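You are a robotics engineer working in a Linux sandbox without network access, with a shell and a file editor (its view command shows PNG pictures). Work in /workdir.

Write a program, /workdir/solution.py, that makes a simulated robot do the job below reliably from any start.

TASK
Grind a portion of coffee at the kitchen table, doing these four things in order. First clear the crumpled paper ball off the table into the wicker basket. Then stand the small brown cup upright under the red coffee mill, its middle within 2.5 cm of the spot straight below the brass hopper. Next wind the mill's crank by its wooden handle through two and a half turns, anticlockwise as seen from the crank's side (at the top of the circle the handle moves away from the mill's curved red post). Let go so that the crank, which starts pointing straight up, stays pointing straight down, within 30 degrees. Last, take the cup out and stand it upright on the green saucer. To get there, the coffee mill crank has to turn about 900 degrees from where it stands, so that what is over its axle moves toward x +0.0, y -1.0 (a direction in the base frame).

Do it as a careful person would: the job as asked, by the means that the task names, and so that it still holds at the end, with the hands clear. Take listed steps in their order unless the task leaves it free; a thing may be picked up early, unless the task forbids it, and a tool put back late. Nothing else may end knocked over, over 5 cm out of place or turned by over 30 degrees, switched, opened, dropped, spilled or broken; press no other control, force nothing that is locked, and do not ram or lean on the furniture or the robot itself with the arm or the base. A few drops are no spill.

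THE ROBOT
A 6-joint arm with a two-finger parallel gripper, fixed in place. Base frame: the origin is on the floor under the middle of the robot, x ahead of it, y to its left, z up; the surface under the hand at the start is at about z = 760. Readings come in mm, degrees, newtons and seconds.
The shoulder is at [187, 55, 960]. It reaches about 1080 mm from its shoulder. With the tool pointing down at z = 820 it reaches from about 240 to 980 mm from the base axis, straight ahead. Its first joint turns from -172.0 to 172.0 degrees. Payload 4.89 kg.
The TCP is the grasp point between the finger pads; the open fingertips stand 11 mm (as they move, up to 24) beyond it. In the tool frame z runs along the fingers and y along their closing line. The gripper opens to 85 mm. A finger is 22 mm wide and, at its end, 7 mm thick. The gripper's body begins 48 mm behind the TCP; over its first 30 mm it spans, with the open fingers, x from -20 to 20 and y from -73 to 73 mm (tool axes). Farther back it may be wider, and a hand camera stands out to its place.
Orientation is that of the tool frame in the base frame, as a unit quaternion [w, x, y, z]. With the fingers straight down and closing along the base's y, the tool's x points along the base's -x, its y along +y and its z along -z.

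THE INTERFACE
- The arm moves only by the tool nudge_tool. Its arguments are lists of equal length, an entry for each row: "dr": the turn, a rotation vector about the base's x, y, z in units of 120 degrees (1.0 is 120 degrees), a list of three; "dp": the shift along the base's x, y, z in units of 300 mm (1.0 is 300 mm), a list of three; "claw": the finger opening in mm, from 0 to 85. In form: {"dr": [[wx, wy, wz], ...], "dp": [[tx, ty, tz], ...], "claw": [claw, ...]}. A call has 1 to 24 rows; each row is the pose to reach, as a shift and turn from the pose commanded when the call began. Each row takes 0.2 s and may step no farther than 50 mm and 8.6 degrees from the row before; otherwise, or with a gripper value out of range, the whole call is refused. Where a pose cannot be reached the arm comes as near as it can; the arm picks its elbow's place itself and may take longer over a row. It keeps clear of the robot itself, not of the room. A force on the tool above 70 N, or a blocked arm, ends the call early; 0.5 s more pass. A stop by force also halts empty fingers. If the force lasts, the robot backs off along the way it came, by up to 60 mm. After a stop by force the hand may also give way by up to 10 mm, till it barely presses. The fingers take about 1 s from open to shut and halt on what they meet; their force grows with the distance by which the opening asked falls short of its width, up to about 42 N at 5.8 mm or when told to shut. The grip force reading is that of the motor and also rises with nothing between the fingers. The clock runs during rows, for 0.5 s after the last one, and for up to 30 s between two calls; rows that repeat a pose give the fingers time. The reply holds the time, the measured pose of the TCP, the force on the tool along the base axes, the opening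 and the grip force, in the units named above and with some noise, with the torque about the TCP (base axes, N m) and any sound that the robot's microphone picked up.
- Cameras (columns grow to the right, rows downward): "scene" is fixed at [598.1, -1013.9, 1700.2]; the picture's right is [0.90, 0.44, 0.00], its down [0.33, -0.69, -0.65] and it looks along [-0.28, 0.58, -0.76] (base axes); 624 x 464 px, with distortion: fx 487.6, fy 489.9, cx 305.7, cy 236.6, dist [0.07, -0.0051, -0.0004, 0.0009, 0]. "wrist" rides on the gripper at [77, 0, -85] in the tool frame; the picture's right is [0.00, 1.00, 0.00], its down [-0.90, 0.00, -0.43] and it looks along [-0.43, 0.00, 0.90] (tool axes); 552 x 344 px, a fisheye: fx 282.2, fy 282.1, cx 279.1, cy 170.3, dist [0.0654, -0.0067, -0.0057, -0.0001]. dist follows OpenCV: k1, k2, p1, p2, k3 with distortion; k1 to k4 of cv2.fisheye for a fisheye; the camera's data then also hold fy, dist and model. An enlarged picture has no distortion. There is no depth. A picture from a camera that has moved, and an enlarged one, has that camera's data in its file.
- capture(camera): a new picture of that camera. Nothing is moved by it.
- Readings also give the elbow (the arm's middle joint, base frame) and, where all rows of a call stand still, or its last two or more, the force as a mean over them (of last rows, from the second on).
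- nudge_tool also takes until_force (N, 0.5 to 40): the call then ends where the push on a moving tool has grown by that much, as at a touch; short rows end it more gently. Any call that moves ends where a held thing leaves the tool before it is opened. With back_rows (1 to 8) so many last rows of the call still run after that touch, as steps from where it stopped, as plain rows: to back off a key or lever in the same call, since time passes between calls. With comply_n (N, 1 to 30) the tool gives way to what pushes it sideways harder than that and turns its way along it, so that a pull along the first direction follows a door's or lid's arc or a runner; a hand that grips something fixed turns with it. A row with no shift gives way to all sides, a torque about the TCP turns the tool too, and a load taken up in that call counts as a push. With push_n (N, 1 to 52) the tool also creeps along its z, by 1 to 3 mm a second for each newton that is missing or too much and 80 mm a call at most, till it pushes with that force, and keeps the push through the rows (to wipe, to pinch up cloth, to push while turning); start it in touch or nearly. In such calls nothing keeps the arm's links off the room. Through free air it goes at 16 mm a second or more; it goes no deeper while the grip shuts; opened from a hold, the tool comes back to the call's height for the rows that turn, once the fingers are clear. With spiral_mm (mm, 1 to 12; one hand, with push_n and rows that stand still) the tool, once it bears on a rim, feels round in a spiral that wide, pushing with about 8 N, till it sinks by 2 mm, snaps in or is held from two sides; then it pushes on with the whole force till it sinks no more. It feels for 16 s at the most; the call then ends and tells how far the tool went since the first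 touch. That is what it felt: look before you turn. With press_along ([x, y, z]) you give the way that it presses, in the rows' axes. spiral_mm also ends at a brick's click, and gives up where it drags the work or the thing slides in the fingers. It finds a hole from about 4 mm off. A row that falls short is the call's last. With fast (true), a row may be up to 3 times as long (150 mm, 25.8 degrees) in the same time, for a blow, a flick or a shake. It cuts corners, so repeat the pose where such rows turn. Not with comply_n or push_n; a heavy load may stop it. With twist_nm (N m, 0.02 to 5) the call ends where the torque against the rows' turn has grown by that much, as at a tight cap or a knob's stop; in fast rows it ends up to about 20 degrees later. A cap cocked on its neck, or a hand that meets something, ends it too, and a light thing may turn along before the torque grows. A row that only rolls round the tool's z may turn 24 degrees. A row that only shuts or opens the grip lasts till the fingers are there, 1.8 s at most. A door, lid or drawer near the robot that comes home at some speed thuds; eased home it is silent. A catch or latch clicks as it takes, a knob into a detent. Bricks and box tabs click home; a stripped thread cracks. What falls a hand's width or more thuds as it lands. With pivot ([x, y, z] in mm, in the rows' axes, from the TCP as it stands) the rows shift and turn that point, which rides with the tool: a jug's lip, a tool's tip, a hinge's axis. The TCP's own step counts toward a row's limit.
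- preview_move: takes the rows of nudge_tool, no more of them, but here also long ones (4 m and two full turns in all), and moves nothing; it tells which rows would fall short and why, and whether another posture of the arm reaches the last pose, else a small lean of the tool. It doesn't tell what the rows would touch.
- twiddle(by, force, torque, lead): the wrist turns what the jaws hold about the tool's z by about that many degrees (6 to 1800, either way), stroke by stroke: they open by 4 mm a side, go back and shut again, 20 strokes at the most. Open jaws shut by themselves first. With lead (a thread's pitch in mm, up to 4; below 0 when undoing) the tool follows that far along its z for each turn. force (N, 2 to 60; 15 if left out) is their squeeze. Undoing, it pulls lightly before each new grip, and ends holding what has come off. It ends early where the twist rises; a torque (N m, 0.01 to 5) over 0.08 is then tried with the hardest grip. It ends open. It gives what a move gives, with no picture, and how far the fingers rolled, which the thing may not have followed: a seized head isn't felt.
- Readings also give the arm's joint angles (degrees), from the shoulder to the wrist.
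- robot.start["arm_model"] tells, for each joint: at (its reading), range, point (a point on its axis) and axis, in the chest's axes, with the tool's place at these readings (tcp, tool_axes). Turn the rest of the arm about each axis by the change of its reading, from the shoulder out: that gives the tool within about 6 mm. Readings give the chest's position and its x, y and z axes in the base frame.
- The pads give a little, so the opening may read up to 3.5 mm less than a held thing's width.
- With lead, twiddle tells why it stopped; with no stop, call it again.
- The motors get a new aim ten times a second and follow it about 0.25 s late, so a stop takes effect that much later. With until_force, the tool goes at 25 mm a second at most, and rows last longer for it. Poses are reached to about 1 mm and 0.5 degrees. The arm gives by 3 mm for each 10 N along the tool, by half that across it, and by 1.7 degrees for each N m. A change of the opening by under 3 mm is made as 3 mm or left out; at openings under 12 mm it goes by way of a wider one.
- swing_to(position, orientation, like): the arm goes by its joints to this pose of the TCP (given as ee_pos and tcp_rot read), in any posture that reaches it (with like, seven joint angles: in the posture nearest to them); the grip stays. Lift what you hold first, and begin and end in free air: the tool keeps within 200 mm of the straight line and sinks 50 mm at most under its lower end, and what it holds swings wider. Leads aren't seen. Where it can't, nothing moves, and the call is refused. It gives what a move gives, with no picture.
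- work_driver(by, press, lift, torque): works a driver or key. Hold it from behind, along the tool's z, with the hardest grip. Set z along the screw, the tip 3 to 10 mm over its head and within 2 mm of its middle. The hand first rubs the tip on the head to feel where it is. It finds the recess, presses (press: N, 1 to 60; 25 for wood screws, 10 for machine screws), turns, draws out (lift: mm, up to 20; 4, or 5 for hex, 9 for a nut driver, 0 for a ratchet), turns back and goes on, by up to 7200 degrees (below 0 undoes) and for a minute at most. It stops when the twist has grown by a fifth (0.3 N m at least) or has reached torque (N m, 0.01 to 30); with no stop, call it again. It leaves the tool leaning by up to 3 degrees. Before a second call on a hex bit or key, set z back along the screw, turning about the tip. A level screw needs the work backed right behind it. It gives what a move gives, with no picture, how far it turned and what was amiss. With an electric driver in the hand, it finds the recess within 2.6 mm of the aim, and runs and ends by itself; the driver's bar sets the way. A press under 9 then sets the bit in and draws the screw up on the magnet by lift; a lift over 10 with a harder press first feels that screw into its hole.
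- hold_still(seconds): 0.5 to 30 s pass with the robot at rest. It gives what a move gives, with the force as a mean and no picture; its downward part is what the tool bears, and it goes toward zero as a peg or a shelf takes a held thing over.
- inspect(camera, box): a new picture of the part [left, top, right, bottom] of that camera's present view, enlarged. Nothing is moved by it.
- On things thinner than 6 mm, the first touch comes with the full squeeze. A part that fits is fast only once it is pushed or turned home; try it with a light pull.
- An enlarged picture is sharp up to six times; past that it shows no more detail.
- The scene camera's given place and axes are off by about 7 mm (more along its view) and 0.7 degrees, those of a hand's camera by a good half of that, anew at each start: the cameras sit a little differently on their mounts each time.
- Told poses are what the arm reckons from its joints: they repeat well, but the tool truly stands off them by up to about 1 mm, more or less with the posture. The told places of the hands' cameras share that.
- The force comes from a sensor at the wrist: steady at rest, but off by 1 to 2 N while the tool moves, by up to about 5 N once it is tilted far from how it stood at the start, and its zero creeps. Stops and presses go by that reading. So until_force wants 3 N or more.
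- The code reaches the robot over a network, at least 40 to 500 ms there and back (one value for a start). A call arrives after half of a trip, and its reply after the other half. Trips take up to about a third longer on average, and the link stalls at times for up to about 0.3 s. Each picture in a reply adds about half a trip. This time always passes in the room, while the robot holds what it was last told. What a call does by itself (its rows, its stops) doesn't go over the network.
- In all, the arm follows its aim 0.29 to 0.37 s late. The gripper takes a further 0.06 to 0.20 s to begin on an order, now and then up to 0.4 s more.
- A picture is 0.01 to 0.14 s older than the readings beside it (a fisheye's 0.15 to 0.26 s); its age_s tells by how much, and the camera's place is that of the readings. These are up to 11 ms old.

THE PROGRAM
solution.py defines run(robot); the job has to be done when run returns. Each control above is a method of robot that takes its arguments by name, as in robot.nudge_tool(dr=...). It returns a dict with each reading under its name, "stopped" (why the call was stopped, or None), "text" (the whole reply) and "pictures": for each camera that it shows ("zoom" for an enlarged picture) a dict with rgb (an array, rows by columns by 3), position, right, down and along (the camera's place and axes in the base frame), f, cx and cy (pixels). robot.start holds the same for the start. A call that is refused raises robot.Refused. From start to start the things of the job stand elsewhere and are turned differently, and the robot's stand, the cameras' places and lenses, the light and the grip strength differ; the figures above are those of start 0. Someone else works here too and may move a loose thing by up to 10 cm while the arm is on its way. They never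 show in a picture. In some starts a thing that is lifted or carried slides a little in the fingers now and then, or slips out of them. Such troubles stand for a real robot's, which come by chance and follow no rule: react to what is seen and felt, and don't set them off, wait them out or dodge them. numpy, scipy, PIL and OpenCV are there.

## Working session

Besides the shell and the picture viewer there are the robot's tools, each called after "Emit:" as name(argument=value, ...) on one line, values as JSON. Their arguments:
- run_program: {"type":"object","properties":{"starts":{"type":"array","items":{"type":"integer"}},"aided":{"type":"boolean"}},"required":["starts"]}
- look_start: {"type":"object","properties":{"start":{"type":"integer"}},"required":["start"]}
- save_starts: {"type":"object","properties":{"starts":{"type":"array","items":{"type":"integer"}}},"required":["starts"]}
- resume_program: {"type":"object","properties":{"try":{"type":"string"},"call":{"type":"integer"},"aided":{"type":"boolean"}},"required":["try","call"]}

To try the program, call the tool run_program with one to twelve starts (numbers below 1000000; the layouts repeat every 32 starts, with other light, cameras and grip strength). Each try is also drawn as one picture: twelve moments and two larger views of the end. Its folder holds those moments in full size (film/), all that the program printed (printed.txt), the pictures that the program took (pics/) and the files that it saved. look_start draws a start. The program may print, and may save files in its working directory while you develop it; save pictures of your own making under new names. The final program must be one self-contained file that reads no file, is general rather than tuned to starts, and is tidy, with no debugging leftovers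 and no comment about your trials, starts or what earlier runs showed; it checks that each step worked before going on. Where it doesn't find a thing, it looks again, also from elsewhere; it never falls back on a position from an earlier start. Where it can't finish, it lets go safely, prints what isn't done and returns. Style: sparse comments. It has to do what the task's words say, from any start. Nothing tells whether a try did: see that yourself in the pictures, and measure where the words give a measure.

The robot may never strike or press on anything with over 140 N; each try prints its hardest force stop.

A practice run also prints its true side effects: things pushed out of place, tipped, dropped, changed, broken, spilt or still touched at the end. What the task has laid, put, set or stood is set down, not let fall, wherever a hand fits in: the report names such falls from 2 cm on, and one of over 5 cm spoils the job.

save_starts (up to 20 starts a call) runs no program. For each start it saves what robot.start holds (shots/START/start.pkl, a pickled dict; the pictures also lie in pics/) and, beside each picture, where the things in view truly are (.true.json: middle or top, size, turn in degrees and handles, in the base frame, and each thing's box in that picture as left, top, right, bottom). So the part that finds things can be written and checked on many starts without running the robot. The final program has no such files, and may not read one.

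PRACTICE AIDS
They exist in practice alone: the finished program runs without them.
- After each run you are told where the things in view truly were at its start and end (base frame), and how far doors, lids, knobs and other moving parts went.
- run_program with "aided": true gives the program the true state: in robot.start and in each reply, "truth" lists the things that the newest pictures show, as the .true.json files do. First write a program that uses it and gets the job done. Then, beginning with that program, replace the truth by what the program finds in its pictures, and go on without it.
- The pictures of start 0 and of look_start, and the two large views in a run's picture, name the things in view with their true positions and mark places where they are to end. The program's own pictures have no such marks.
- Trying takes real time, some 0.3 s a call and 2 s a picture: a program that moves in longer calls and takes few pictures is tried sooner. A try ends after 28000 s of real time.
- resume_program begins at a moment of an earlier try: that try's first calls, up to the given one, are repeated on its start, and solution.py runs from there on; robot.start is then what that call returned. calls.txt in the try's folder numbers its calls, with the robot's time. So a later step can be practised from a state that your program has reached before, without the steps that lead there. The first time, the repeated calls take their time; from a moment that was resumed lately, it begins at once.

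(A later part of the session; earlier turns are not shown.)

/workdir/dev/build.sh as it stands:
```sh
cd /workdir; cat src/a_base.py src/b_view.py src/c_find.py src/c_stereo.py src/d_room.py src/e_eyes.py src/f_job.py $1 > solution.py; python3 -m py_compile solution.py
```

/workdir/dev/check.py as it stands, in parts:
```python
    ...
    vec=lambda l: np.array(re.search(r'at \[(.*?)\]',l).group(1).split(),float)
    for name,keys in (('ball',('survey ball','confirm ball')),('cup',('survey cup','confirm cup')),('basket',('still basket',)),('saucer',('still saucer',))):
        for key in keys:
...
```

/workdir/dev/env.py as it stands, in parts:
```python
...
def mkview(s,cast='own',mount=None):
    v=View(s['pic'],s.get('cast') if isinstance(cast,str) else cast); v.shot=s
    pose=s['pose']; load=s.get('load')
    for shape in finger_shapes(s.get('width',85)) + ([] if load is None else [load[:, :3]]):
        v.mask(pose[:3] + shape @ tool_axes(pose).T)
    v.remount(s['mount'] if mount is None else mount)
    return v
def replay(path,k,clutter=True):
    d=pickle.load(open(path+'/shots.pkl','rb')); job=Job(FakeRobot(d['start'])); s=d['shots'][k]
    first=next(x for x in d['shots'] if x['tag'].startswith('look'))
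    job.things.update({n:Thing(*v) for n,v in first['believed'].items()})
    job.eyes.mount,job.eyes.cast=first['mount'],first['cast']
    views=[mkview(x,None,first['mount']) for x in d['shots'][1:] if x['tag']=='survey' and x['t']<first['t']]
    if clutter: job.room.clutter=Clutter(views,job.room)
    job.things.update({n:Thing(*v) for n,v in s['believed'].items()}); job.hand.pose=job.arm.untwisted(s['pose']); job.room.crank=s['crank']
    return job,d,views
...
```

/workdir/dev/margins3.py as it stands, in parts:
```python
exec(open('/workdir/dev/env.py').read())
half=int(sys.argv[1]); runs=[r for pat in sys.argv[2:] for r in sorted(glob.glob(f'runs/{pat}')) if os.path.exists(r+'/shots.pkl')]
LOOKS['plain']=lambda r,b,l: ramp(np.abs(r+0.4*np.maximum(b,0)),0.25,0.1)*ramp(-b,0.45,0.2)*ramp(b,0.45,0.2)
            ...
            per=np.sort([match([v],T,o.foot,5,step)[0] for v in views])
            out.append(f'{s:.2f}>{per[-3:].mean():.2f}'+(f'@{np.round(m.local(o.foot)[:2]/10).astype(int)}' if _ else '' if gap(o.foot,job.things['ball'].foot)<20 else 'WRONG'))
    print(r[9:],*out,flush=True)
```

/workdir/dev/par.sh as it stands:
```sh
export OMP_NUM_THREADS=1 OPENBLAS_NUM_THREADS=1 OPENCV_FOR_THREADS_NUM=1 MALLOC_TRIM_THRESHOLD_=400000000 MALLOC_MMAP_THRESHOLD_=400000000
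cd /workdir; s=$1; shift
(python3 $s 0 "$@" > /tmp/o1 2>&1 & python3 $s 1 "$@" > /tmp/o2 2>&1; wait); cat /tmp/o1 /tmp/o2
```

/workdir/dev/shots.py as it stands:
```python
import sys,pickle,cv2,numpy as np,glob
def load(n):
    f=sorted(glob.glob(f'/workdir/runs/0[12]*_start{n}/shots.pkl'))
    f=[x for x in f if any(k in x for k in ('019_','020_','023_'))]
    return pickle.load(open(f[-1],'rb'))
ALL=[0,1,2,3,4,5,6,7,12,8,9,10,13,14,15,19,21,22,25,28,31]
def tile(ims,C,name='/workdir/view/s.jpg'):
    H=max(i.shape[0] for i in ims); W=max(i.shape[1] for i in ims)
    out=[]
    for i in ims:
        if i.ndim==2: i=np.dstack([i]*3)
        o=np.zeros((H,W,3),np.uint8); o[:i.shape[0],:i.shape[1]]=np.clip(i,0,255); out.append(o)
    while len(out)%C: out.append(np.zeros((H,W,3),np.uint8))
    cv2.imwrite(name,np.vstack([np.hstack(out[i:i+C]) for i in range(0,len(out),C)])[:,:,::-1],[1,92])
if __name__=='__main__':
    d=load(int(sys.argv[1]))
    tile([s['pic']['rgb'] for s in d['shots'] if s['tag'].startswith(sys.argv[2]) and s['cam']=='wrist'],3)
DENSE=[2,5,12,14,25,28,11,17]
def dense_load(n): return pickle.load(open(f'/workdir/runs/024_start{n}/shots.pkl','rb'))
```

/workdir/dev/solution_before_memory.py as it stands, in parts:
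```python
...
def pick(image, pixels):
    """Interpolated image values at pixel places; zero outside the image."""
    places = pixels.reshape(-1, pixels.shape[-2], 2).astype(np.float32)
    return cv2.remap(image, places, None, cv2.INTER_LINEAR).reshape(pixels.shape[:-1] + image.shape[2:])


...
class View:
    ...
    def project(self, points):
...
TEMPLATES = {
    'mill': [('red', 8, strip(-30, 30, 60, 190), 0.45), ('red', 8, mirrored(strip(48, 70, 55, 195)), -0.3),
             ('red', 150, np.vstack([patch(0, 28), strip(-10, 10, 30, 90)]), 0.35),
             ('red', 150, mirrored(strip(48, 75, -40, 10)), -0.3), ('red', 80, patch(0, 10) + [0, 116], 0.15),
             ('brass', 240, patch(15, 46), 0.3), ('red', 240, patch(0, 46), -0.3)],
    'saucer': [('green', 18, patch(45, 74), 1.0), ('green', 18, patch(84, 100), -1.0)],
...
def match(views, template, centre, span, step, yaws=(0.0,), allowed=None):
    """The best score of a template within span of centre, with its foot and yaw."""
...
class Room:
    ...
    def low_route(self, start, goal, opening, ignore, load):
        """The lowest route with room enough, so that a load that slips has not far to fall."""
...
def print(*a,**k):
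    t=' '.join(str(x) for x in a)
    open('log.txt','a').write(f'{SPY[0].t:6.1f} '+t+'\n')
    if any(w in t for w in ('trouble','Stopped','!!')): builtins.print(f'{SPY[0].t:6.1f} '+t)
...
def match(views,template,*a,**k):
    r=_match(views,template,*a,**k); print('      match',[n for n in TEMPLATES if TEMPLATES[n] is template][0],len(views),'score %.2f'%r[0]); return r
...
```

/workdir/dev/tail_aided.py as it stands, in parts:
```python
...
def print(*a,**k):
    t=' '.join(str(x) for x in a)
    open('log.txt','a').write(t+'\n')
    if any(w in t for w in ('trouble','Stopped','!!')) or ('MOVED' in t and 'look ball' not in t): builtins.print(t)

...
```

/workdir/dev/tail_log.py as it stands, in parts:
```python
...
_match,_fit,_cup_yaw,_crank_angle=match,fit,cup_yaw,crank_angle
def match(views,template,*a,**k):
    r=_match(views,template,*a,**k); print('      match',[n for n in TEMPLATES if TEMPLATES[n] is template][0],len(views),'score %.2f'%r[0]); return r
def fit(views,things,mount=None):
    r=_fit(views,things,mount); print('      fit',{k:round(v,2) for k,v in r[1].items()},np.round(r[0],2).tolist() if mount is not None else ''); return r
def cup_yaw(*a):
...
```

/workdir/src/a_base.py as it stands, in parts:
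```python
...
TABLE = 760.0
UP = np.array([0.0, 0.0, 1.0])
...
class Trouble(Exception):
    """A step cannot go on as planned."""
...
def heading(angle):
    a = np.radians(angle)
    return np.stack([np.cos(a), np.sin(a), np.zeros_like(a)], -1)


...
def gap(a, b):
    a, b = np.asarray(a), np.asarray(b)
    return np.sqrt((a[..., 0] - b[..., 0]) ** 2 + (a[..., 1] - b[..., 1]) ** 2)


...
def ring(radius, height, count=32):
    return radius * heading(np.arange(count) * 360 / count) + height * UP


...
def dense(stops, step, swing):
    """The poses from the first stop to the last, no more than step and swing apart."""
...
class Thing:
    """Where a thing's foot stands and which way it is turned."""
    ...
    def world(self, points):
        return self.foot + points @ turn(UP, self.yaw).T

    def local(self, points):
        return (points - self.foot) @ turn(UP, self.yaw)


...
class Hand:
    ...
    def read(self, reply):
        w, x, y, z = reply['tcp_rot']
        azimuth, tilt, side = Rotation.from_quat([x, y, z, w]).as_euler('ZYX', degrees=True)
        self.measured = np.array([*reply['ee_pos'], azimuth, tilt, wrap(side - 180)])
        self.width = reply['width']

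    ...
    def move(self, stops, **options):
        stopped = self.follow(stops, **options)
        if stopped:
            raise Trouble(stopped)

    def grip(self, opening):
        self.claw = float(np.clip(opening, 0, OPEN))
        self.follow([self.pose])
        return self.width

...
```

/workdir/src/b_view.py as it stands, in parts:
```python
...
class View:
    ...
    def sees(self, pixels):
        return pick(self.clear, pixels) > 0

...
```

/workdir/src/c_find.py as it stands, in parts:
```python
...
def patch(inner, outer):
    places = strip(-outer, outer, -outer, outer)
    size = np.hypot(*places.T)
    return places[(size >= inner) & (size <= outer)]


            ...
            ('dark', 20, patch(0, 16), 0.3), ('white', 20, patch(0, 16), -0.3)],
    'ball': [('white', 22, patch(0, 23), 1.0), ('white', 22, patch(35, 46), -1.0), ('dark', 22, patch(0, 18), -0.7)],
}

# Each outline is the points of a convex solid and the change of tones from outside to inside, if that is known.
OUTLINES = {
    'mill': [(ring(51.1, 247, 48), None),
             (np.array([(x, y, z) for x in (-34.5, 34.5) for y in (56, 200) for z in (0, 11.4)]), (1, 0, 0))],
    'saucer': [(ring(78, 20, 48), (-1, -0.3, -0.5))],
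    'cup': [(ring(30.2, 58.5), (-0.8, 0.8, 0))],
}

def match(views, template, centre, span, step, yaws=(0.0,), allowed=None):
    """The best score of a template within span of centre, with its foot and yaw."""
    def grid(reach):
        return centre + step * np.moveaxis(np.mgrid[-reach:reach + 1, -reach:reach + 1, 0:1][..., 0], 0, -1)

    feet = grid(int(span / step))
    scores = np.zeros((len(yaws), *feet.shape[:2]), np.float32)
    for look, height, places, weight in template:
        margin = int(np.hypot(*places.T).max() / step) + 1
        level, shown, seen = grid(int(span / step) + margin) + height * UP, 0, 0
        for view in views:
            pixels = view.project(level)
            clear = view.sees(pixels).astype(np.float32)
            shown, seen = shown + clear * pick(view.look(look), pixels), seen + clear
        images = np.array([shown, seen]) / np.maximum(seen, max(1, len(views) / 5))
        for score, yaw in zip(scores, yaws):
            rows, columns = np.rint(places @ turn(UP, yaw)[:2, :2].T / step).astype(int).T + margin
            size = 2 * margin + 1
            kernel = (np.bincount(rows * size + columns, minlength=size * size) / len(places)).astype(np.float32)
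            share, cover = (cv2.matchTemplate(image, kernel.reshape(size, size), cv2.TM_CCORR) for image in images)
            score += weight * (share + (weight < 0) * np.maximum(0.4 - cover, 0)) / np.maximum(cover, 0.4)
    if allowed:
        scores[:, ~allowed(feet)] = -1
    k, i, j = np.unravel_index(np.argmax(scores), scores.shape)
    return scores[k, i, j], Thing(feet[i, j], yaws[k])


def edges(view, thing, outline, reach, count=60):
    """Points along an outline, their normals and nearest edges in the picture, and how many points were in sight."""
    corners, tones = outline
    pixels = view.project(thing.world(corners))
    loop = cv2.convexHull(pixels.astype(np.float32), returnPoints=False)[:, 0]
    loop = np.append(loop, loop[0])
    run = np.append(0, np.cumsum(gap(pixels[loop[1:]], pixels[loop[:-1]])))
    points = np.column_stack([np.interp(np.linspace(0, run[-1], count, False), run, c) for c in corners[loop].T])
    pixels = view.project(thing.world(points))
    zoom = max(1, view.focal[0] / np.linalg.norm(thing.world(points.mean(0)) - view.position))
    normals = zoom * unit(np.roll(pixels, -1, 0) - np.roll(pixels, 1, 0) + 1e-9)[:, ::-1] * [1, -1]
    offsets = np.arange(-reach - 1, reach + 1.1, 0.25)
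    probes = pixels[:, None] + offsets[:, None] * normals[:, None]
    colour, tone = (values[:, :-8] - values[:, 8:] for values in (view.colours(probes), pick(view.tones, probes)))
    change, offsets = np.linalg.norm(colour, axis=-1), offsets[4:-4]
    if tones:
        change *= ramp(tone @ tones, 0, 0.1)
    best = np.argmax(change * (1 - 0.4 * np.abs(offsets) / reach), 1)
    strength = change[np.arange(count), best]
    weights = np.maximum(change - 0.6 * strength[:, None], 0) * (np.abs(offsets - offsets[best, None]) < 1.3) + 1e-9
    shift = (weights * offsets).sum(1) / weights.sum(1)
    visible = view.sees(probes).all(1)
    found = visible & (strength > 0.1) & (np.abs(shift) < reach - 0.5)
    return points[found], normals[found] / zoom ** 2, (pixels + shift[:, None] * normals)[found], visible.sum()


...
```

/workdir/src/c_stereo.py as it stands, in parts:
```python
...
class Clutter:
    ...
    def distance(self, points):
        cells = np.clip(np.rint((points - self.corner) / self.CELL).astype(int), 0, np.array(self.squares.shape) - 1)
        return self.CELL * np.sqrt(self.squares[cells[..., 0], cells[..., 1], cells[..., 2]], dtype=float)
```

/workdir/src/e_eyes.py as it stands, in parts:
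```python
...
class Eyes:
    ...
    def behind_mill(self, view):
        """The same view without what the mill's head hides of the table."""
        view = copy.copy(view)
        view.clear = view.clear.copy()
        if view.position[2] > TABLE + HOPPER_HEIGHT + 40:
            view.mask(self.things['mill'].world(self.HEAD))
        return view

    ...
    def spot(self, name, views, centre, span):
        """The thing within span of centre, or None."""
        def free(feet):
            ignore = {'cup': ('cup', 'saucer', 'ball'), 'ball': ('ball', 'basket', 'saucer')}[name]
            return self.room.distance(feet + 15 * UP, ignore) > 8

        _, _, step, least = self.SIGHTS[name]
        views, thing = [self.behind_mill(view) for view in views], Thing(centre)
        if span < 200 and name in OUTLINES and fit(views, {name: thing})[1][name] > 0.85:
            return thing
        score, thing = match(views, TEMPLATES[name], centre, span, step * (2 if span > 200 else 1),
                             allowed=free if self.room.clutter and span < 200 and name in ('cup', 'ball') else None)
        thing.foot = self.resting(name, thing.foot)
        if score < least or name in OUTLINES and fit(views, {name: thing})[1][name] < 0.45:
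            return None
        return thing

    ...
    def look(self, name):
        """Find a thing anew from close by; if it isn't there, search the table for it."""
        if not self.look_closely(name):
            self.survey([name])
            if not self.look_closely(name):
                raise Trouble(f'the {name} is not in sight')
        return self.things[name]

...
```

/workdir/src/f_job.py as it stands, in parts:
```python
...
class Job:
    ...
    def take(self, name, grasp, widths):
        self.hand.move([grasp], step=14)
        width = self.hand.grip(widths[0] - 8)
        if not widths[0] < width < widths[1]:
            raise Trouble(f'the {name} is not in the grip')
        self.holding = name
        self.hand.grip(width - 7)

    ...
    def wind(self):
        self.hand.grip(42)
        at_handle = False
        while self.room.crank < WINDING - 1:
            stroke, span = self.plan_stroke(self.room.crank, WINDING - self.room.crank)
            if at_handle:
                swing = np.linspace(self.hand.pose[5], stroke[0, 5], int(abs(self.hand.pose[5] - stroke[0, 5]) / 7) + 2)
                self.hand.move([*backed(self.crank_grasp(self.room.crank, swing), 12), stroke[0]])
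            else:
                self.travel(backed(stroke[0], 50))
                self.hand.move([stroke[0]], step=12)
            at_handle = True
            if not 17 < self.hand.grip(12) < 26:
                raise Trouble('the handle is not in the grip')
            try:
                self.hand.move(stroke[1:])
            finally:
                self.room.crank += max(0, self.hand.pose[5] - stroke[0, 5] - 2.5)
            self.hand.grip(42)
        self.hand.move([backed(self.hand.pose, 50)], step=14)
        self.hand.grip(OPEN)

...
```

```bash
cd /workdir && cat > dev/margins4.py <<'EOF'
exec(open('/workdir/dev/env.py').read())
half=int(sys.argv[1]); runs=[r for pat in sys.argv[2:] for r in sorted(glob.glob(f'runs/{pat}')) if os.path.exists(r+'/shots.pkl')]
def lead(views,foot):
    leads=[0.0]
    for view in views:
        pixels = view.project(foot + np.stack([ring(r, 22) for r in (7, 14, 20, 37, 43)]))
        seen=view.sees(pixels)
        if seen.mean()>(0.95 if len(views)>2 else 0.5):
            white = pick(view.look('white'), pixels); red=pick(view.look('red'),pixels)
            leads.append(white[:3][seen[:3]].mean() - ndimage.uniform_filter1d(((white+red)*seen)[3:].mean(0), 5, mode='wrap').max())
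    return np.mean(np.sort(leads)[-min(3,len(views)):])
T=TEMPLATES['ball']
for r in runs[half::2]:
    d=pickle.load(open(r+'/shots.pkl','rb'))
    ks=[i for i,x in enumerate(d['shots']) if x['tag'].startswith('look')]
    if not ks: continue
    job,d,views=replay(r,ks[0],False); m=job.things['mill']; e=job.eyes; views=[e.behind_mill(v) for v in views]; out=[]
    step=2.5; c=m.world(e.AREAS[1]); riv=[]
    for _ in range(6):
        s,o=match(views,T,c,650,2*step,allowed=lambda f:np.all([gap(f,x.foot)>60 for x in riv]+[f[...,2]>0],0)); riv.append(o)
        q=lead(views,o.foot)
        out.append(f'{q:.2f}'+(f'@{np.round(m.local(o.foot)[:2]/10).astype(int)}' if _ and q>.25 else ''))
    out.append('| close')
    for s in d['shots']:
        if s['tag'] in('look ball','confirm ball'):
            v=e.behind_mill(mkview(s)); sc,o=match([v],T,s['believed']['ball'][0],130 if s['tag'][0]=='l' else 30,2.5)
            out.append(f'{sc:.2f}/{lead([v],o.foot):.2f}')
    print(r[9:],*out,flush=True)
EOF
sh dev/par.sh dev/margins4.py '032*' '030*' '031*' '026*'
```

```text
start140 0.93 -0.03 -0.00 0.07 -0.00 0.05 | close 0.68/0.02 0.72/0.17 0.65/0.65 0.82/0.74
start142 1.00 0.29@[ 48 -21] -0.00 0.39@[  8 -45] -0.00 0.00 | close 1.00/1.00 0.80/0.41 0.97/0.99
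start144 0.76 0.55@[ 48 -21] -0.00 0.05 0.04 0.00 | close 0.88/0.90 0.85/0.88 0.50/0.48
start146 0.88 0.56@[ 49 -20] 0.04 0.07 0.02 0.00 | close 0.76/0.32 0.81/0.79 0.68/0.09 0.64/0.04 0.81/0.68
start148 0.99 0.47@[ 48 -20] -0.00 -0.00 0.01 0.02 | close 1.00/1.00 1.00/0.99 1.00/1.00
start150 1.00 0.54@[ 49 -20] 0.43@[  7 -45] -0.00 -0.00 0.24 | close 1.00/1.00 1.00/1.00 0.99/0.99 1.00/1.00
start18 0.83 0.28@[ 48 -21] 0.44@[  7 -45] 0.00 0.00 0.00 | close 0.71/0.09 0.97/0.87 0.67/0.48 0.63/0.49
start23 0.98 0.42@[ 48 -20] -0.00 0.00 -0.00 -0.00 | close 0.99/1.00 0.97/0.93 0.98/1.00
start26 0.99 0.51@[ 48 -21] 0.37@[  7 -45] -0.00 0.01 0.02 | close 0.77/0.18 0.77/0.07 0.65/0.49 0.87/0.79
start135 0.99 0.49@[ 48 -20] -0.00 -0.00 0.01 0.02 | close 0.99/1.00 0.98/0.99 0.95/0.99
start16 0.93 0.55@[ 49 -20] -0.00 0.05 0.03 0.00 | close 0.98/0.99 0.96/0.93 0.95/0.97
start141 1.00 0.52@[ 49 -20] -0.00 -0.00 -0.00 0.01 | close 0.92/0.76 0.83/0.38 0.94/0.90
start143 0.99 0.55@[ 48 -20] -0.00 -0.00 -0.00 0.00 | close 0.73/0.09 0.98/0.98 1.00/1.00
start145 0.85 0.60@[ 48 -21] 0.06 0.06 0.01 -0.01 | close 0.89/0.90 0.78/0.73 0.85/0.86
start147 1.00 0.50@[ 49 -20] 0.45@[  7 -45] -0.00 -0.00 0.00 | close 1.00/1.00 1.00/1.00 0.97/1.00 0.93/0.82
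start149 0.99 0.56@[ 49 -21] -0.00 0.00 -0.00 0.00 | close 1.00/1.00 0.99/0.95 1.00/1.00
start151 0.95 0.61@[ 49 -20] -0.01 -0.00 0.03 0.03 | close 0.99/0.99 0.99/0.99 0.98/0.99
start20 0.98 0.50@[ 48 -20] -0.00 -0.00 0.02 0.00 | close 1.00/1.00 1.00/0.99 1.00/1.00
start24 0.98 0.62@[ 48 -21] -0.00 0.00 0.00 -0.00 | close 1.00/1.00 0.99/0.99 0.90/0.95 0.89/0.89
start27 0.96 -0.02 -0.02 0.00 0.00 0.32@[  7 -45] | close 1.00/1.00 0.99/0.96 0.95/0.98
start0 0.96 0.00 0.48@[ 48 -21] 0.00 -0.00 0.01 | close 0.64/0.00 0.80/0.69 0.92/0.93
```

```bash
cd /workdir && python3 - <<'EOF'
def sub(f,a,b):
    s=open(f).read(); assert s.count(a)==1,(f,a,s.count(a)); open(f,'w').write(s.replace(a,b))
f='src/c_find.py'
sub(f,"""    'ball': [('white', 22, patch(0, 23), 1.0), ('white', 22, patch(35, 46), -1.0), ('dark', 22, patch(0, 18), -0.7)],
""","""    'ball': [('white', 22, patch(0, 23), 1.0), ('white', 22, patch(35, 46), -1.0),
             ('dark', 22, patch(0, 18), -0.7), ('red', 22, patch(0, 42), -2.0)],
""")
sub(f,'''def match(views, template, centre, span, step, yaws=(0.0,), allowed=None):
    """The best score of a template within span of centre, with its foot and yaw."""
''','''def score_map(views, template, centre, span, step, yaws=(0.0,)):
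    """A template's score for each yaw and each foot within span of centre, and those feet."""
''')
sub(f,'''    if allowed:
        scores[:, ~allowed(feet)] = -1
    k, i, j = np.unravel_index(np.argmax(scores), scores.shape)
    return scores[k, i, j], Thing(feet[i, j], yaws[k])
''','''    return scores, feet


def match(views, template, centre, span, step, yaws=(0.0,), allowed=None):
    """The best score of a template near centre, and the thing standing there."""
    scores, feet = score_map(views, template, centre, span, step, yaws)
    if allowed:
        scores[:, ~allowed(feet)] = -1
    k, i, j = np.unravel_index(np.argmax(scores), scores.shape)
    return scores[k, i, j], Thing(feet[i, j], yaws[k])


def search(views, template, centre, span, step):
    """Like match, but the likeliest places also count by their clearest pictures, as glare spoils some."""
    (scores,), feet = score_map(views, template, centre, span, step)
    peaks = (scores == ndimage.maximum_filter(scores, 15)) & (scores >= scores.max() - 0.2)
    rivals = []
    for score, foot in sorted(zip(scores[peaks], feet[peaks]), key=lambda peak: -peak[0])[:8]:
        clearest = np.sort([match([view], template, foot, step, step)[0] for view in views])[-3:]
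        rivals.append(((score + clearest.mean()) / 2, Thing(foot)))
    return max(rivals, key=lambda rival: rival[0])
''')
f='src/e_eyes.py'
sub(f,'''        if span < 200 and name in OUTLINES and fit(views, {name: thing})[1][name] > 0.85:
            return thing
        score, thing = match(views, TEMPLATES[name], centre, span, step * (2 if span > 200 else 1),
                             allowed=free if self.room.clutter and span < 200 and name in ('cup', 'ball') else None)
''','''        if span > 200:
            score, thing = search(views, TEMPLATES[name], centre, span, 2 * step)
        elif name in OUTLINES and fit(views, {name: thing})[1][name] > 0.85:
            return thing
        else:
            allowed = free if name in ('cup', 'ball') else None
            score, thing = match(views, TEMPLATES[name], centre, span, step, allowed=allowed)
''')
f='dev/tail_log.py'
sub(f,'''def match(views,template,*a,**k):
    r=_match(views,template,*a,**k); print(''','''_search=search; QUIET=[]
def search(views,template,*a):
    QUIET.append(1); r=_search(views,template,*a); QUIET.pop(); print('      match',[n for n in TEMPLATES if TEMPLATES[n] is template][0],len(views),'score %.2f'%r[0]); return r
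def match(views,template,*a,**k):
    r=_match(views,template,*a,**k)
    if not QUIET: print(''')
sub(f,"""is template][0],len(views),'score %.2f'%r[0]); return r
def fit""","""is template][0],len(views),'score %.2f'%r[0])
    return r
def fit""")
EOF
for r in 032_start144 032_start145; do OMP_NUM_THREADS=1 OPENBLAS_NUM_THREADS=1 python3 dev/prof.py runs/$r | grep -v '^[0-9]* [0-9.]* [0-9.]* [^c]' | grep -v 'c_stereo\|ncalls' ; done
```

```text
base 105
before clutter 186 10.129813607
peak 282 cpu 25.323561702
188 0.461 7.903 c_find.py:43(score_map)
5 0.004 6.256 c_find.py:76(search)
183 0.009 5.492 c_find.py:67(match)
3273 0.023 2.115 c_find.py:62(<genexpr>)
mill [0. 0. 0.]
saucer [0. 0. 0.]
basket [0. 0. 0.]
cup [0. 0. 0.]
ball [0. 0. 0.]
8775 9647 [ 0.    2.29 33.4 ] [0.   0.   1.93]
plan 282 0.1174148009999989
base 117
before clutter 198 11.401205189
peak 286 cpu 30.477384739999998
206 0.579 9.243 c_find.py:43(score_map)
5 0.004 7.006 c_find.py:76(search)
201 0.011 6.611 c_find.py:67(match)
3489 0.032 2.549 c_find.py:62(<genexpr>)
mill [0. 0. 0.]
saucer [0. 0. 0.]
basket [0. 0. 0.]
cup [0. 0. 0.]
ball [0. 0. 0.]
9791 10605 [ 2.25  7.71 23.88] [ 2.06  6.2  17.59]
plan 286 5.035799730000004
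```

```bash
cd /workdir && python3 - <<'EOF'
def sub(f,a,b):
    s=open(f).read(); assert s.count(a)==1,(f,a,s.count(a)); open(f,'w').write(s.replace(a,b))
s=open('src/c_find.py').read(); a=s.index('def search('); b=s.index('def edges(')
s=s[:a]+'''def search(views, template, centre, span, step):
    """Like match, but close rivals are also judged by their clearest pictures, since glare spoils some."""
    def merit(rival):
        score, foot = rival
        return score + np.sort([match([view], template, foot, step, step)[0] for view in views])[-3:].mean()

    (scores,), feet = score_map(views, template, centre, span, step)
    peaks = (scores == ndimage.maximum_filter(scores, 15)) & (scores >= scores.max() - 0.2)
    rivals = sorted(zip(scores[peaks], feet[peaks]), key=lambda rival: -rival[0])[:8]
    score, foot = max(rivals, key=merit) if len(rivals) > 1 else rivals[0]
    return score, Thing(foot)


'''+s[b:]
open('src/c_find.py','w').write(s)
sub('src/e_eyes.py','''            score, thing = search(views, TEMPLATES[name], centre, span, 2 * step)
''','''            score, thing = search(views, TEMPLATES[name], centre, span, 2 * step)
            least *= 0.8
''')
f='src/f_job.py'
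sub(f,"        self.hand.move([grasp], step=14)\n","        self.hand.move([grasp], step=5, until_force=8)\n")
sub(f,"                self.hand.move([stroke[0]], step=12)\n","                self.hand.move([stroke[0]], step=5, until_force=8)\n")
EOF
cat > dev/margins5.py <<'EOF'
exec(open('/workdir/dev/env.py').read())
half=int(sys.argv[1]); runs=[r for pat in sys.argv[2:] for r in sorted(glob.glob(f'runs/{pat}')) if os.path.exists(r+'/shots.pkl')]
for r in runs[half::2]:
    d=pickle.load(open(r+'/shots.pkl','rb'))
    ks=[i for i,x in enumerate(d['shots']) if x['tag'].startswith('look')]
    if not ks: continue
    job,d,views=replay(r,ks[0],False); m=job.things['mill']; e=job.eyes; t=time.process_time()
    f={n:e.spot(n,views,m.world(e.AREAS[1]),650) for n in e.SIGHTS}
    close=[]
    for s in d['shots']:
        if s['tag'] in('look ball','confirm ball'):
            v=e.behind_mill(mkview(s)); close.append('%.2f'%match([v],TEMPLATES['ball'],s['believed']['ball'][0],130 if s['tag'][0]=='l' else 30,2.5)[0])
    print(r[9:],*[round(float(gap(x.foot,job.things[n].foot))) if x else None for n,x in f.items()],'%.1fs'%(time.process_time()-t),*close,flush=True)
EOF
sh dev/par.sh dev/margins5.py '032*' '030*' '031*' '026*'
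```

```text
start140 0 0 0 0 4.3s 0.68 0.72 0.64 0.80
start142 0 0 0 0 3.1s 1.00 0.80 0.97
start144 0 0 0 0 6.3s 0.88 0.85 0.48
start146 0 0 0 0 4.5s 0.76 0.81 0.68 0.64 0.81
start148 0 0 0 0 4.7s 1.00 1.00 1.00
start150 0 0 0 0 3.6s 1.00 1.00 0.99 1.00
start18 0 0 0 0 3.6s 0.71 0.97 0.67 0.62
start23 0 0 0 0 3.9s 0.99 0.97 0.98
start26 0 0 0 0 5.2s 0.77 0.77 0.65 0.86
start135 0 0 0 0 4.6s 0.99 0.98 0.95
start16 0 0 0 0 3.7s 0.98 0.96 0.95
start141 0 0 0 0 5.6s 0.92 0.83 0.94
start143 0 0 0 0 4.1s 0.73 0.98 1.00
start145 0 0 0 0 7.2s 0.89 0.78 0.85
start147 0 0 0 0 3.9s 1.00 1.00 0.97 0.93
start149 0 0 0 0 3.0s 1.00 0.99 1.00
start151 0 0 0 0 3.2s 0.99 0.99 0.98
start20 0 0 0 0 4.7s 1.00 1.00 1.00
start24 0 0 0 0 6.4s 1.00 0.99 0.90 0.88
start27 0 0 0 0 4.9s 1.00 0.99 0.95
start0 0 0 0 0 4.3s 0.64 0.80 0.92
```

```bash
cd /workdir && cat > /tmp/v.py <<'EOF'
exec(open('/workdir/dev/env.py').read())
rows=[]
for r in ('032_start144','032_start140','030_start18','032_start146'):
    d=pickle.load(open('runs/'+r+'/shots.pkl','rb')); s=[x for x in d['shots'] if x['tag']=='look ball'][-1]; v=mkview(s)
    print(r,v.table,s['cast'])
    rows+=[v.rgb,np.dstack([255*v.look('white'),255*v.look('red'),255*v.look('dark')]).astype(np.uint8)]
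tile([cv2.resize(x,None,fx=.6,fy=.6) for x in rows],4)
EOF
python3 /tmp/v.py
```

```text
032_start144 [ 0.24 -0.5   5.19] [ 0.24 -0.5 ]
032_start140 [ 0.23 -0.51  5.07] [ 0.23 -0.51]
030_start18 [ 0.31 -0.62  5.02] [ 0.31 -0.62]
032_start146 [ 0.23 -0.5   5.21] [ 0.23 -0.5 ]
```

View /workdir/view/s.jpg

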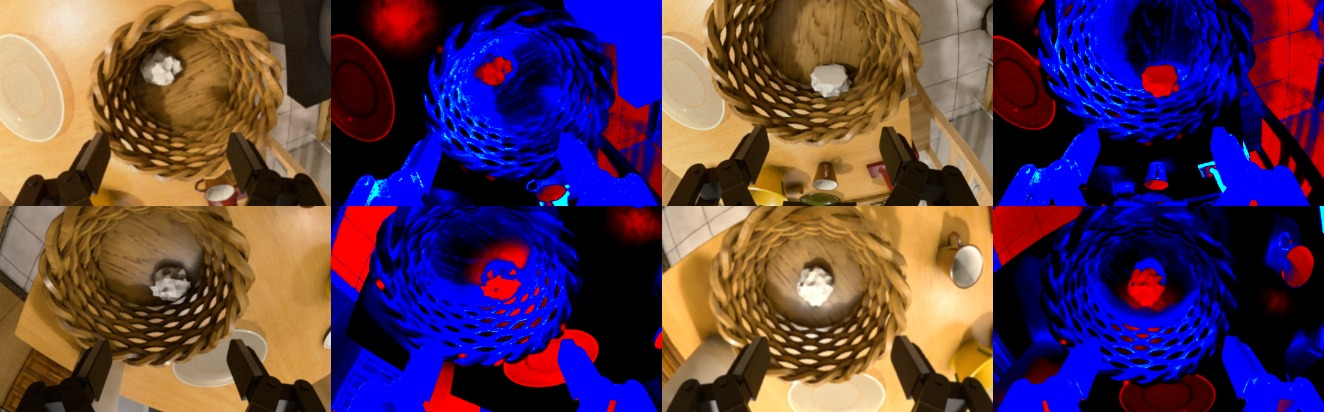

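```bash
cd /workdir && cat > dev/margins6.py <<'EOF'
exec(open('/workdir/dev/env.py').read())
half=int(sys.argv[1]); runs=[r for pat in sys.argv[2:] for r in sorted(glob.glob(f'runs/{pat}')) if os.path.exists(r+'/shots.pkl')]
G=[('grey', 22, patch(0, 23), 1.0), ('grey', 22, patch(35, 46), -1.0)]
for r in runs[half::2]:
    d=pickle.load(open(r+'/shots.pkl','rb')); S=d['shots']
    last=max([i for i,s in enumerate(S) if s['tag']=='still basket'],default=None)
    if last is None: continue
    out=[]
    for i,s in enumerate(S):
        if s['tag']=='look basket' or s['tag']=='look ball' and i>last:
            v=mkview(s); f=s['believed']['basket'][0]+9*UP
            out.append(('full ' if i>last else 'empty ')+'/'.join('%.2f'%match([v],T,f,80,2.5,allowed=lambda x:gap(x,f)<76)[0] for T in (TEMPLATES['ball'],G)))
    print(r[9:],*out,flush=True)
EOF
sh dev/par.sh dev/margins6.py '032*' '030*' '031*' '026*' '025*'
```

```text
start140 empty -0.07/0.05 full 0.61/0.82 full 0.64/0.79 full 0.80/0.96
start142 empty -0.18/0.00 full 0.98/1.00 full 0.97/0.99
start144 empty -0.06/0.00 full 0.54/0.83 full 0.48/0.78
start146 empty -0.04/0.26 empty 0.28/0.43 full 0.85/0.97 full 0.81/0.80
start148 empty -0.14/0.00 full 0.99/1.00 full 0.99/1.00
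start150 empty -0.01/0.00 full 0.97/1.00 full 0.99/1.00 full 1.00/1.00
start18 empty 0.04/0.56 full 0.79/0.97 full 0.66/0.55 full 0.62/0.55
start23 empty -0.12/0.05 full 0.97/0.99 full 0.98/0.99
start26 empty -0.06/0.06 full 0.62/0.79 full 0.65/0.75 full 0.87/0.89
start135 empty -0.12/0.00 full 0.96/0.99 full 0.96/0.98
start16 empty -0.07/0.00 full 0.95/0.99 full 0.95/0.99
start0 empty -0.06/0.05 full 0.99/0.99 full 0.94/0.91
start141 empty -0.13/0.00 full 0.97/0.98 full 0.94/0.94
start143 empty -0.04/0.39 full 1.00/1.00 full 1.00/1.00
start145 empty -0.13/0.00 full 0.84/0.97 full 0.85/0.97
start147 empty -0.02/0.00 full 0.97/0.99 full 0.97/0.99 full 0.93/0.86
start149 empty -0.11/0.00 full 0.99/1.00 full 1.00/1.00
start151 empty -0.04/0.00 full 0.97/0.99 full 0.98/1.00
start20 empty -0.07/0.00 full 0.99/1.00 full 1.00/1.00
start24 empty -0.01/0.00 full 0.92/0.98 full 0.90/0.97 full 0.88/0.96
start27 empty -0.11/0.03 full 0.96/0.99 full 0.96/0.98
start0 empty -0.06/0.05 full 0.97/1.00 full 0.92/0.95
```

```bash
cd /workdir && python3 - <<'EOF'
def sub(f,a,b):
    s=open(f).read(); assert s.count(a)==1,(f,a,s.count(a)); open(f,'w').write(s.replace(a,b))
f='src/c_find.py'
sub(f,"yaws=(0.0,), allowed=None):","yaws=(0.0,), bias=None):")
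sub(f,'''    if allowed:
        scores[:, ~allowed(feet)] = -1
''','''    if bias:
        scores += bias(feet)
''')
f='src/e_eyes.py'
sub(f,'''        def free(feet):
            ignore = {'cup': ('cup', 'saucer', 'ball'), 'ball': ('ball', 'basket', 'saucer')}[name]
            return self.room.distance(feet + 15 * UP, ignore) > 8
''','''        def bias(feet):
            taken = self.room.distance(feet + 15 * UP, ('ball', 'saucer', 'cup' if name == 'cup' else 'basket')) < 8
            shaded = (name == 'ball' and centre[2] > TABLE) & (gap(feet, self.things['basket'].foot) < 76)
            return 0.2 * shaded - 2.0 * taken
''')
sub(f,'''            allowed = free if name in ('cup', 'ball') else None
            score, thing = match(views, TEMPLATES[name], centre, span, step, allowed=allowed)
''','''            score, thing = match(views, TEMPLATES[name], centre, span, step, bias=name in ('cup', 'ball') and bias)
''')
EOF
sed -n 40,75p src/e_eyes.py
```

```text
        return view

    def resting(self, name, foot):
        """The foot of a thing, at the height of what it stands on."""
        holder, radius, floor = {'cup': ('saucer', 60, SAUCER_FLOOR),
                                 'ball': ('basket', 90, BASKET_FLOOR)}.get(name, (None, 0, 0))
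        inside = holder in self.things and gap(foot, self.things[holder].foot) < radius
        return np.append(foot[:2], TABLE + floor * inside)

    def spot(self, name, views, centre, span):
        """The thing within span of centre, or None."""
        def bias(feet):
            taken = self.room.distance(feet + 15 * UP, ('ball', 'saucer', 'cup' if name == 'cup' else 'basket')) < 8
            shaded = (name == 'ball' and centre[2] > TABLE) & (gap(feet, self.things['basket'].foot) < 76)
            return 0.2 * shaded - 2.0 * taken

        _, _, step, least = self.SIGHTS[name]
        views, thing = [self.behind_mill(view) for view in views], Thing(centre)
        if span > 200:
            score, thing = search(views, TEMPLATES[name], centre, span, 2 * step)
            least *= 0.8
        elif name in OUTLINES and fit(views, {name: thing})[1][name] > 0.85:
            return thing
        else:
            score, thing = match(views, TEMPLATES[name], centre, span, step, bias=name in ('cup', 'ball') and bias)
        thing.foot = self.resting(name, thing.foot)
        if score < least or name in OUTLINES and fit(views, {name: thing})[1][name] < 0.45:
            return None
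        return thing

    # ---- the whole table

    def circle(self, centre):
        """Pictures from high above, taken round a place or as near to it as the arm reaches."""
        shifts = np.pad(30 * patch(0, 10), ((0, 0), (0, 1)))
        azimuths = bearing(self.arm.base - centre) + np.arange(-100, 101, 40.0)
```

```bash
cd /workdir && cat dev/tail_log.py > dev/tail_shake.py && cat >> dev/tail_shake.py <<'EOF'
_Job2=Job
class Job(_Job2):
    def __init__(s,robot):
        super().__init__(robot); s.done=set(); s.rng=np.random.default_rng(int(robot.start['pictures']['wrist']['rgb'].sum()))
    def once(s,k):
        if k in s.done: return False
        s.done.add(k); return True
    def shake(s,name,need):
        t=s.things[name]
        for _ in range(200):
            f=t.foot+s.rng.uniform(30,100)*heading(s.rng.uniform(0,360))
            if s.room.distance(f[None]+15*UP,(name,))[0]>need: break
        print('shake',name,np.round(f-t.foot)); s.things[name]=Thing(f,t.yaw)
    def move_ball(s):
        if s.once('ball'): s.shake('ball',50)
        super().move_ball()
    def move_cup(s,*a):
        if s.once('cup'): s.shake('cup',60)
        super().move_cup(*a)
    def bring_over(s,holder,*a):
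        if 'slipball' in s.done and s.once(holder): s.shake(holder,{'basket':115,'saucer':70}[holder])
        return super().bring_over(holder,*a)
    def travel(s,goal):
        if s.holding and s.once('slip'+s.holding):
            stops,room=s.room.low_route(s.hand.pose, goal, s.hand.width, (s.holding,), s.load)
            path=dense([s.hand.pose,*stops],16,5); k=int(len(path)*s.rng.uniform(0.1,0.6))+1
            s.hand.move(list(path[1:k+1]),step=17,swing=6); c=s.hand.claw
            print('slip',s.holding,np.round(s.things['mill'].local(s.hand.pose[:3])))
            s.hand.grip(min(85,s.hand.width+14)); s.hand.robot.hold_still(seconds=1.0)
            if s.holding=='ball': s.hand.grip(c)
            raise Trouble('slipped') if s.holding=='ball' else (setattr(s.hand,'claw',85.),Trouble('slipped'))[1]
        super().travel(goal)
EOF
sh dev/build.sh dev/tail_shake.py
```

```text
(no output)
```

Emit:
run_program(starts=[0,1,2,3,4,5], aided=true)

```text
start 0: the program ran to its end; ended at 534 s after 294 calls; force stops 0; side effects: none; picture: runs/033_start0/film.png
truly, at the start (base frame, mm): paper ball middle [220.0, -781.0, 778.0], turned 56.0 degrees; wicker basket middle [240.0, -365.0, 812.0], turned -101.0 degrees; coffee cup middle [430.0, -530.0, 789.0], turned -63.0 degrees; spot under the coffee mill top [470.0, -445.0, 760.0], turned 0.0 degrees; coffee mill crank middle [550.0, -445.0, 963.0], turned to 0.0 degrees (shut 0.0, open 360.0); glass saucer middle [600.0, -600.0, 771.0], turned 0.0 degrees; nutcracker lever middle [730.0, -410.0, 950.0], turned to 0.0 degrees (shut 0.0, open 76.0)
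truly, at the end (base frame, mm): paper ball middle [208.0, -354.0, 784.0], turned 79.0 degrees; wicker basket middle [240.0, -365.0, 812.0], turned -101.0 degrees; coffee cup middle [594.0, -601.0, 796.0], turned -135.0 degrees; spot under the coffee mill top [470.0, -445.0, 760.0], turned 0.0 degrees; coffee mill crank middle [550.0, -444.0, 867.0], turned to 900.7 degrees (shut 0.0, open 360.0); glass saucer middle [600.0, -600.0, 771.0], turned 0.0 degrees; nutcracker lever middle [730.0, -410.0, 950.0], turned to 0.0 degrees (shut 0.0, open 76.0)
truly, parts that move: coffee mill crank turns from 0 (shut) to 360 (open) degrees: 0 at the start, 0 to 900.7 on the way, 900.7 at the end; nutcracker lever turns from 0 (shut) to 76 (open) degrees: 0 at the start, 0 to 0 on the way, 0 at the end; pastry press lever turns from 0 (shut) to 76 (open) degrees: 0 at the start, 0 to 0 on the way, 0 at the end; flip turns from 0 (shut) to 125 (open) degrees: -0 at the start, -0 to -0 on the way, -0 at the end; flip turns from 0 (shut) to 125 (open) degrees: -0 at the start, -0 to -0 on the way, -0 at the end
 106.8 trouble: the ball has moved
 145.1 trouble: slipped
 178.3 still basket False at [-236.   84.    0.] err [-6.5  3.   0. ] yaw 101 tilt 0 shot 29 !!
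 217.8 trouble: the cup has moved
 247.0 trouble: slipped
 514.6 still saucer False at [ 131. -153.    0.] err [0.4 1.1 0. ] yaw 0 tilt 0 shot 51 !!

start 1: the program ran to its end; ended at 1851 s after 1144 calls; force stops 0; side effects: grounds cup tipped; picture: runs/033_start1/film.png
truly, at the start (base frame, mm): paper ball middle [511.0, 595.0, 778.0], turned 44.0 degrees; wicker basket middle [455.0, 299.0, 812.0], turned 138.0 degrees; coffee cup middle [211.0, 465.0, 789.0], turned -53.0 degrees; spot under the coffee mill top [230.0, 612.0, 760.0], turned 135.0 degrees; coffee mill crank middle [173.0, 668.0, 963.0], turned to 0.0 degrees (shut 0.0, open 360.0); glass saucer middle [247.0, 813.0, 771.0], turned 135.0 degrees; kitchen roll middle [700.0, 191.0, 880.0], turned 135.0 degrees
truly, at the end (base frame, mm): paper ball middle [482.0, 293.0, 784.0], turned -30.0 degrees; wicker basket middle [455.0, 299.0, 812.0], turned 138.0 degrees; coffee cup middle [255.0, 512.0, 781.0], turned -100.0 degrees; spot under the coffee mill top [230.0, 612.0, 760.0], turned 135.0 degrees; coffee mill crank middle [173.0, 668.0, 963.0], turned to 0.0 degrees (shut 0.0, open 360.0); glass saucer middle [247.0, 813.0, 771.0], turned 135.0 degrees; kitchen roll middle [700.0, 191.0, 880.0], turned 135.0 degrees
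truly, parts that move: coffee mill crank turns from 0 (shut) to 360 (open) degrees: 0 at the start, 0 to 0 on the way, 0 at the end; nutcracker lever turns from 0 (shut) to 76 (open) degrees: 0 at the start, 0 to 0 on the way, 0 at the end; pastry press lever turns from 0 (shut) to 76 (open) degrees: 0 at the start, 0 to 0 on the way, 0 at the end
 132.2 trouble: the ball has moved
 170.9 trouble: slipped
 206.3 still basket False at [-390.   65.    0.] err [ 5.7 -8.9  0. ] yaw -138 tilt 0 BIG shot 36 !!
 241.3 trouble: the cup has moved
 268.4 trouble: slipped
 466.8 trouble: the cup is not in sight
 687.2 trouble: the cup is not in sight
 921.1 trouble: the cup is not in sight
1153.9 trouble: the cup is not in sight
1377.1 trouble: the cup is not in sight
1597.9 trouble: the cup is not in sight
1823.9 trouble: the cup is not in sight
1844.0 Stopped (the cup is not in sight). Not done: stand the cup under the mill; wind the crank; stand the cup on the saucer

start 2: the program ran to its end; ended at 553 s after 283 calls; force stops 0; side effects: none; picture: runs/033_start2/film.png
truly, at the start (base frame, mm): paper ball middle [758.0, 130.0, 778.0], turned -178.0 degrees; wicker basket middle [474.0, -6.0, 812.0], turned 145.0 degrees; coffee cup middle [445.0, 253.0, 789.0], turned 139.0 degrees; spot under the coffee mill top [545.0, 370.0, 760.0], turned 90.0 degrees; coffee mill crank middle [545.0, 450.0, 963.0], turned to 0.0 degrees (shut 0.0, open 360.0); glass saucer middle [700.0, 500.0, 771.0], turned 90.0 degrees; nutcracker lever middle [510.0, 630.0, 950.0], turned to 0.0 degrees (shut 0.0, open 76.0)
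truly, at the end (base frame, mm): paper ball middle [510.0, -2.0, 780.0], turned -28.0 degrees; wicker basket middle [474.0, -6.0, 812.0], turned 145.0 degrees; coffee cup middle [696.0, 509.0, 796.0], turned 109.0 degrees; spot under the coffee mill top [545.0, 370.0, 760.0], turned 90.0 degrees; coffee mill crank middle [543.0, 450.0, 867.0], turned to 902.7 degrees (shut 0.0, open 360.0); glass saucer middle [700.0, 500.0, 771.0], turned 90.0 degrees; nutcracker lever middle [510.0, 630.0, 950.0], turned to 0.0 degrees (shut 0.0, open 76.0)
truly, parts that move: coffee mill crank turns from 0 (shut) to 360 (open) degrees: 0 at the start, -0.1 to 902.7 on the way, 902.7 at the end; nutcracker lever turns from 0 (shut) to 76 (open) degrees: 0 at the start, 0 to 0 on the way, 0 at the end; pastry press lever turns from 0 (shut) to 76 (open) degrees: 0 at the start, 0 to 0 on the way, 0 at the end
 111.2 trouble: the ball has moved
 152.2 trouble: slipped
 188.2 still basket False at [-374.   67.    0.] err [3.2 1.6 0. ] yaw -145 tilt 0 shot 29 !!
 228.9 trouble: the cup has moved
 260.2 trouble: slipped
 531.8 still saucer False at [ 130. -156.    0.] err [-0.3 -0.4  0. ] yaw -90 tilt 0 shot 50 !!

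start 3: the program ran to its end; ended at 290 s after 184 calls; force stops 0; side effects: none; picture: runs/033_start3/film.png
truly, at the start (base frame, mm): paper ball middle [616.0, -555.0, 778.0], turned 117.0 degrees; wicker basket middle [322.0, -398.0, 812.0], turned 134.0 degrees; coffee cup middle [527.0, -306.0, 789.0], turned -60.0 degrees; spot under the coffee mill top [576.0, -194.0, 760.0], turned 45.0 degrees; coffee mill crank middle [633.0, -138.0, 963.0], turned to 0.0 degrees (shut 0.0, open 360.0); glass saucer middle [778.0, -212.0, 771.0], turned 45.0 degrees; nutcracker lever middle [735.0, 14.0, 950.0], turned to 0.0 degrees (shut 0.0, open 76.0)
truly, at the end (base frame, mm): paper ball middle [532.0, -536.0, 786.0], turned -147.0 degrees; wicker basket middle [329.0, -449.0, 812.0], turned 133.0 degrees; coffee cup middle [527.0, -306.0, 789.0], turned -60.0 degrees; spot under the coffee mill top [576.0, -194.0, 760.0], turned 45.0 degrees; coffee mill crank middle [633.0, -138.0, 963.0], turned to 0.0 degrees (shut 0.0, open 360.0); glass saucer middle [778.0, -212.0, 771.0], turned 45.0 degrees; nutcracker lever middle [735.0, 14.0, 950.0], turned to 0.0 degrees (shut 0.0, open 76.0)
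truly, parts that move: coffee mill crank turns from 0 (shut) to 360 (open) degrees: 0 at the start, 0 to 0 on the way, 0 at the end; nutcracker lever turns from 0 (shut) to 76 (open) degrees: 0 at the start, 0 to 0 on the way, 0 at the end; pastry press lever turns from 0 (shut) to 76 (open) degrees: 0 at the start, 0 to 0 on the way, 0 at the end
 101.6 trouble: the ball has moved
 136.2 trouble: slipped
 157.7 trouble: the ball is not in the grip
 182.3 trouble: the ball is not in the grip
 204.8 trouble: the ball is not in the grip
 227.0 trouble: the ball is not in the grip
 249.1 trouble: the ball is not in the grip
 271.7 trouble: the ball is not in the grip
 285.2 Stopped (the ball is not in the grip). Not done: clear the paper ball into the basket; stand the cup under the mill; wind the crank; stand the cup on the saucer

start 4: the program ran to its end; ended at 545 s after 298 calls; force stops 0; side effects: none; picture: runs/033_start4/film.png
truly, at the start (base frame, mm): paper ball middle [357.0, -735.0, 778.0], turned 80.0 degrees; wicker basket middle [232.0, -347.0, 812.0], turned 2.0 degrees; coffee cup middle [537.0, -528.0, 789.0], turned -135.0 degrees; spot under the coffee mill top [570.0, -445.0, 760.0], turned 0.0 degrees; coffee mill crank middle [650.0, -445.0, 963.0], turned to 0.0 degrees (shut 0.0, open 360.0); glass saucer middle [700.0, -600.0, 771.0], turned 0.0 degrees; kitchen roll middle [-60.0, -480.0, 880.0], turned 0.0 degrees; glass plate middle [142.0, -675.0, 770.0], turned 0.0 degrees
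truly, at the end (base frame, mm): paper ball middle [240.0, -351.0, 780.0], turned -151.0 degrees; wicker basket middle [232.0, -347.0, 812.0], turned 2.0 degrees; coffee cup middle [692.0, -604.0, 796.0], turned -150.0 degrees; spot under the coffee mill top [570.0, -445.0, 760.0], turned 0.0 degrees; coffee mill crank middle [650.0, -443.0, 867.0], turned to 901.6 degrees (shut 0.0, open 360.0); glass saucer middle [700.0, -600.0, 771.0], turned 0.0 degrees; kitchen roll middle [-60.0, -480.0, 880.0], turned 0.0 degrees; glass plate middle [142.0, -675.0, 770.0], turned 0.0 degrees
truly, parts that move: coffee mill crank turns from 0 (shut) to 360 (open) degrees: 0 at the start, 0 to 901.6 on the way, 901.6 at the end; nutcracker lever turns from 0 (shut) to 76 (open) degrees: 0 at the start, 0 to 0 on the way, 0 at the end; pastry press lever turns from 0 (shut) to 76 (open) degrees: 0 at the start, 0 to 0 on the way, 0 at the end
 105.5 trouble: the ball has moved
 146.0 trouble: slipped
 185.2 still basket False at [-336.   93.    0.] err [ 1.6 -4.2  0. ] yaw -2 tilt 0 shot 30 !!
 220.5 trouble: the cup has moved
 251.8 trouble: slipped
 526.9 still saucer False at [ 130. -155.    0.] err [-0.3  0.6  0. ] yaw 0 tilt 0 shot 50 !!

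start 5: the program ran to its end; ended at 567 s after 313 calls; force stops 0; side effects: none; picture: runs/033_start5/film.png
truly, at the start (base frame, mm): paper ball middle [922.0, -31.0, 778.0], turned -21.0 degrees; wicker basket middle [540.0, -198.0, 812.0], turned 99.0 degrees; coffee cup middle [523.0, 28.0, 789.0], turned -130.0 degrees; spot under the coffee mill top [595.0, 220.0, 760.0], turned 90.0 degrees; coffee mill crank middle [595.0, 300.0, 963.0], turned to 0.0 degrees (shut 0.0, open 360.0); glass saucer middle [750.0, 350.0, 771.0], turned 90.0 degrees; nutcracker lever middle [560.0, 480.0, 950.0], turned to 0.0 degrees (shut 0.0, open 76.0); pastry press lever middle [536.0, 720.0, 943.0], turned to 0.0 degrees (shut 0.0, open 76.0)
truly, at the end (base frame, mm): paper ball middle [537.0, -198.0, 792.0], turned 103.0 degrees; wicker basket middle [540.0, -198.0, 812.0], turned 99.0 degrees; coffee cup middle [757.0, 347.0, 796.0], turned -28.0 degrees; spot under the coffee mill top [595.0, 220.0, 760.0], turned 90.0 degrees; coffee mill crank middle [593.0, 300.0, 867.0], turned to 902.8 degrees (shut 0.0, open 360.0); glass saucer middle [750.0, 350.0, 771.0], turned 90.0 degrees; nutcracker lever middle [560.0, 480.0, 950.0], turned to 0.0 degrees (shut 0.0, open 76.0); pastry press lever middle [536.0, 720.0, 943.0], turned to 0.0 degrees (shut 0.0, open 76.0)
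truly, parts that move: coffee mill crank turns from 0 (shut) to 360 (open) degrees: 0 at the start, 0 to 902.8 on the way, 902.8 at the end; nutcracker lever turns from 0 (shut) to 76 (open) degrees: 0 at the start, 0 to 0 on the way, 0 at the end; pastry press lever turns from 0 (shut) to 76 (open) degrees: 0 at the start, 0 to 0 on the way, 0 at the end
 102.5 trouble: the ball has moved
 141.0 trouble: slipped
 159.0 trouble: the ball has moved
 175.6 trouble: the ball has moved
 191.6 trouble: the ball has moved
 221.4 still basket False at [-418.   55.    0.] err [-0.8 -0.4  0. ] yaw -99 tilt 0 shot 37 !!
 256.7 trouble: the cup has moved
 289.0 trouble: slipped
 548.0 still saucer False at [ 130. -155.    0.] err [-1.  -0.1  0. ] yaw -90 tilt 0 shot 57 !!
```

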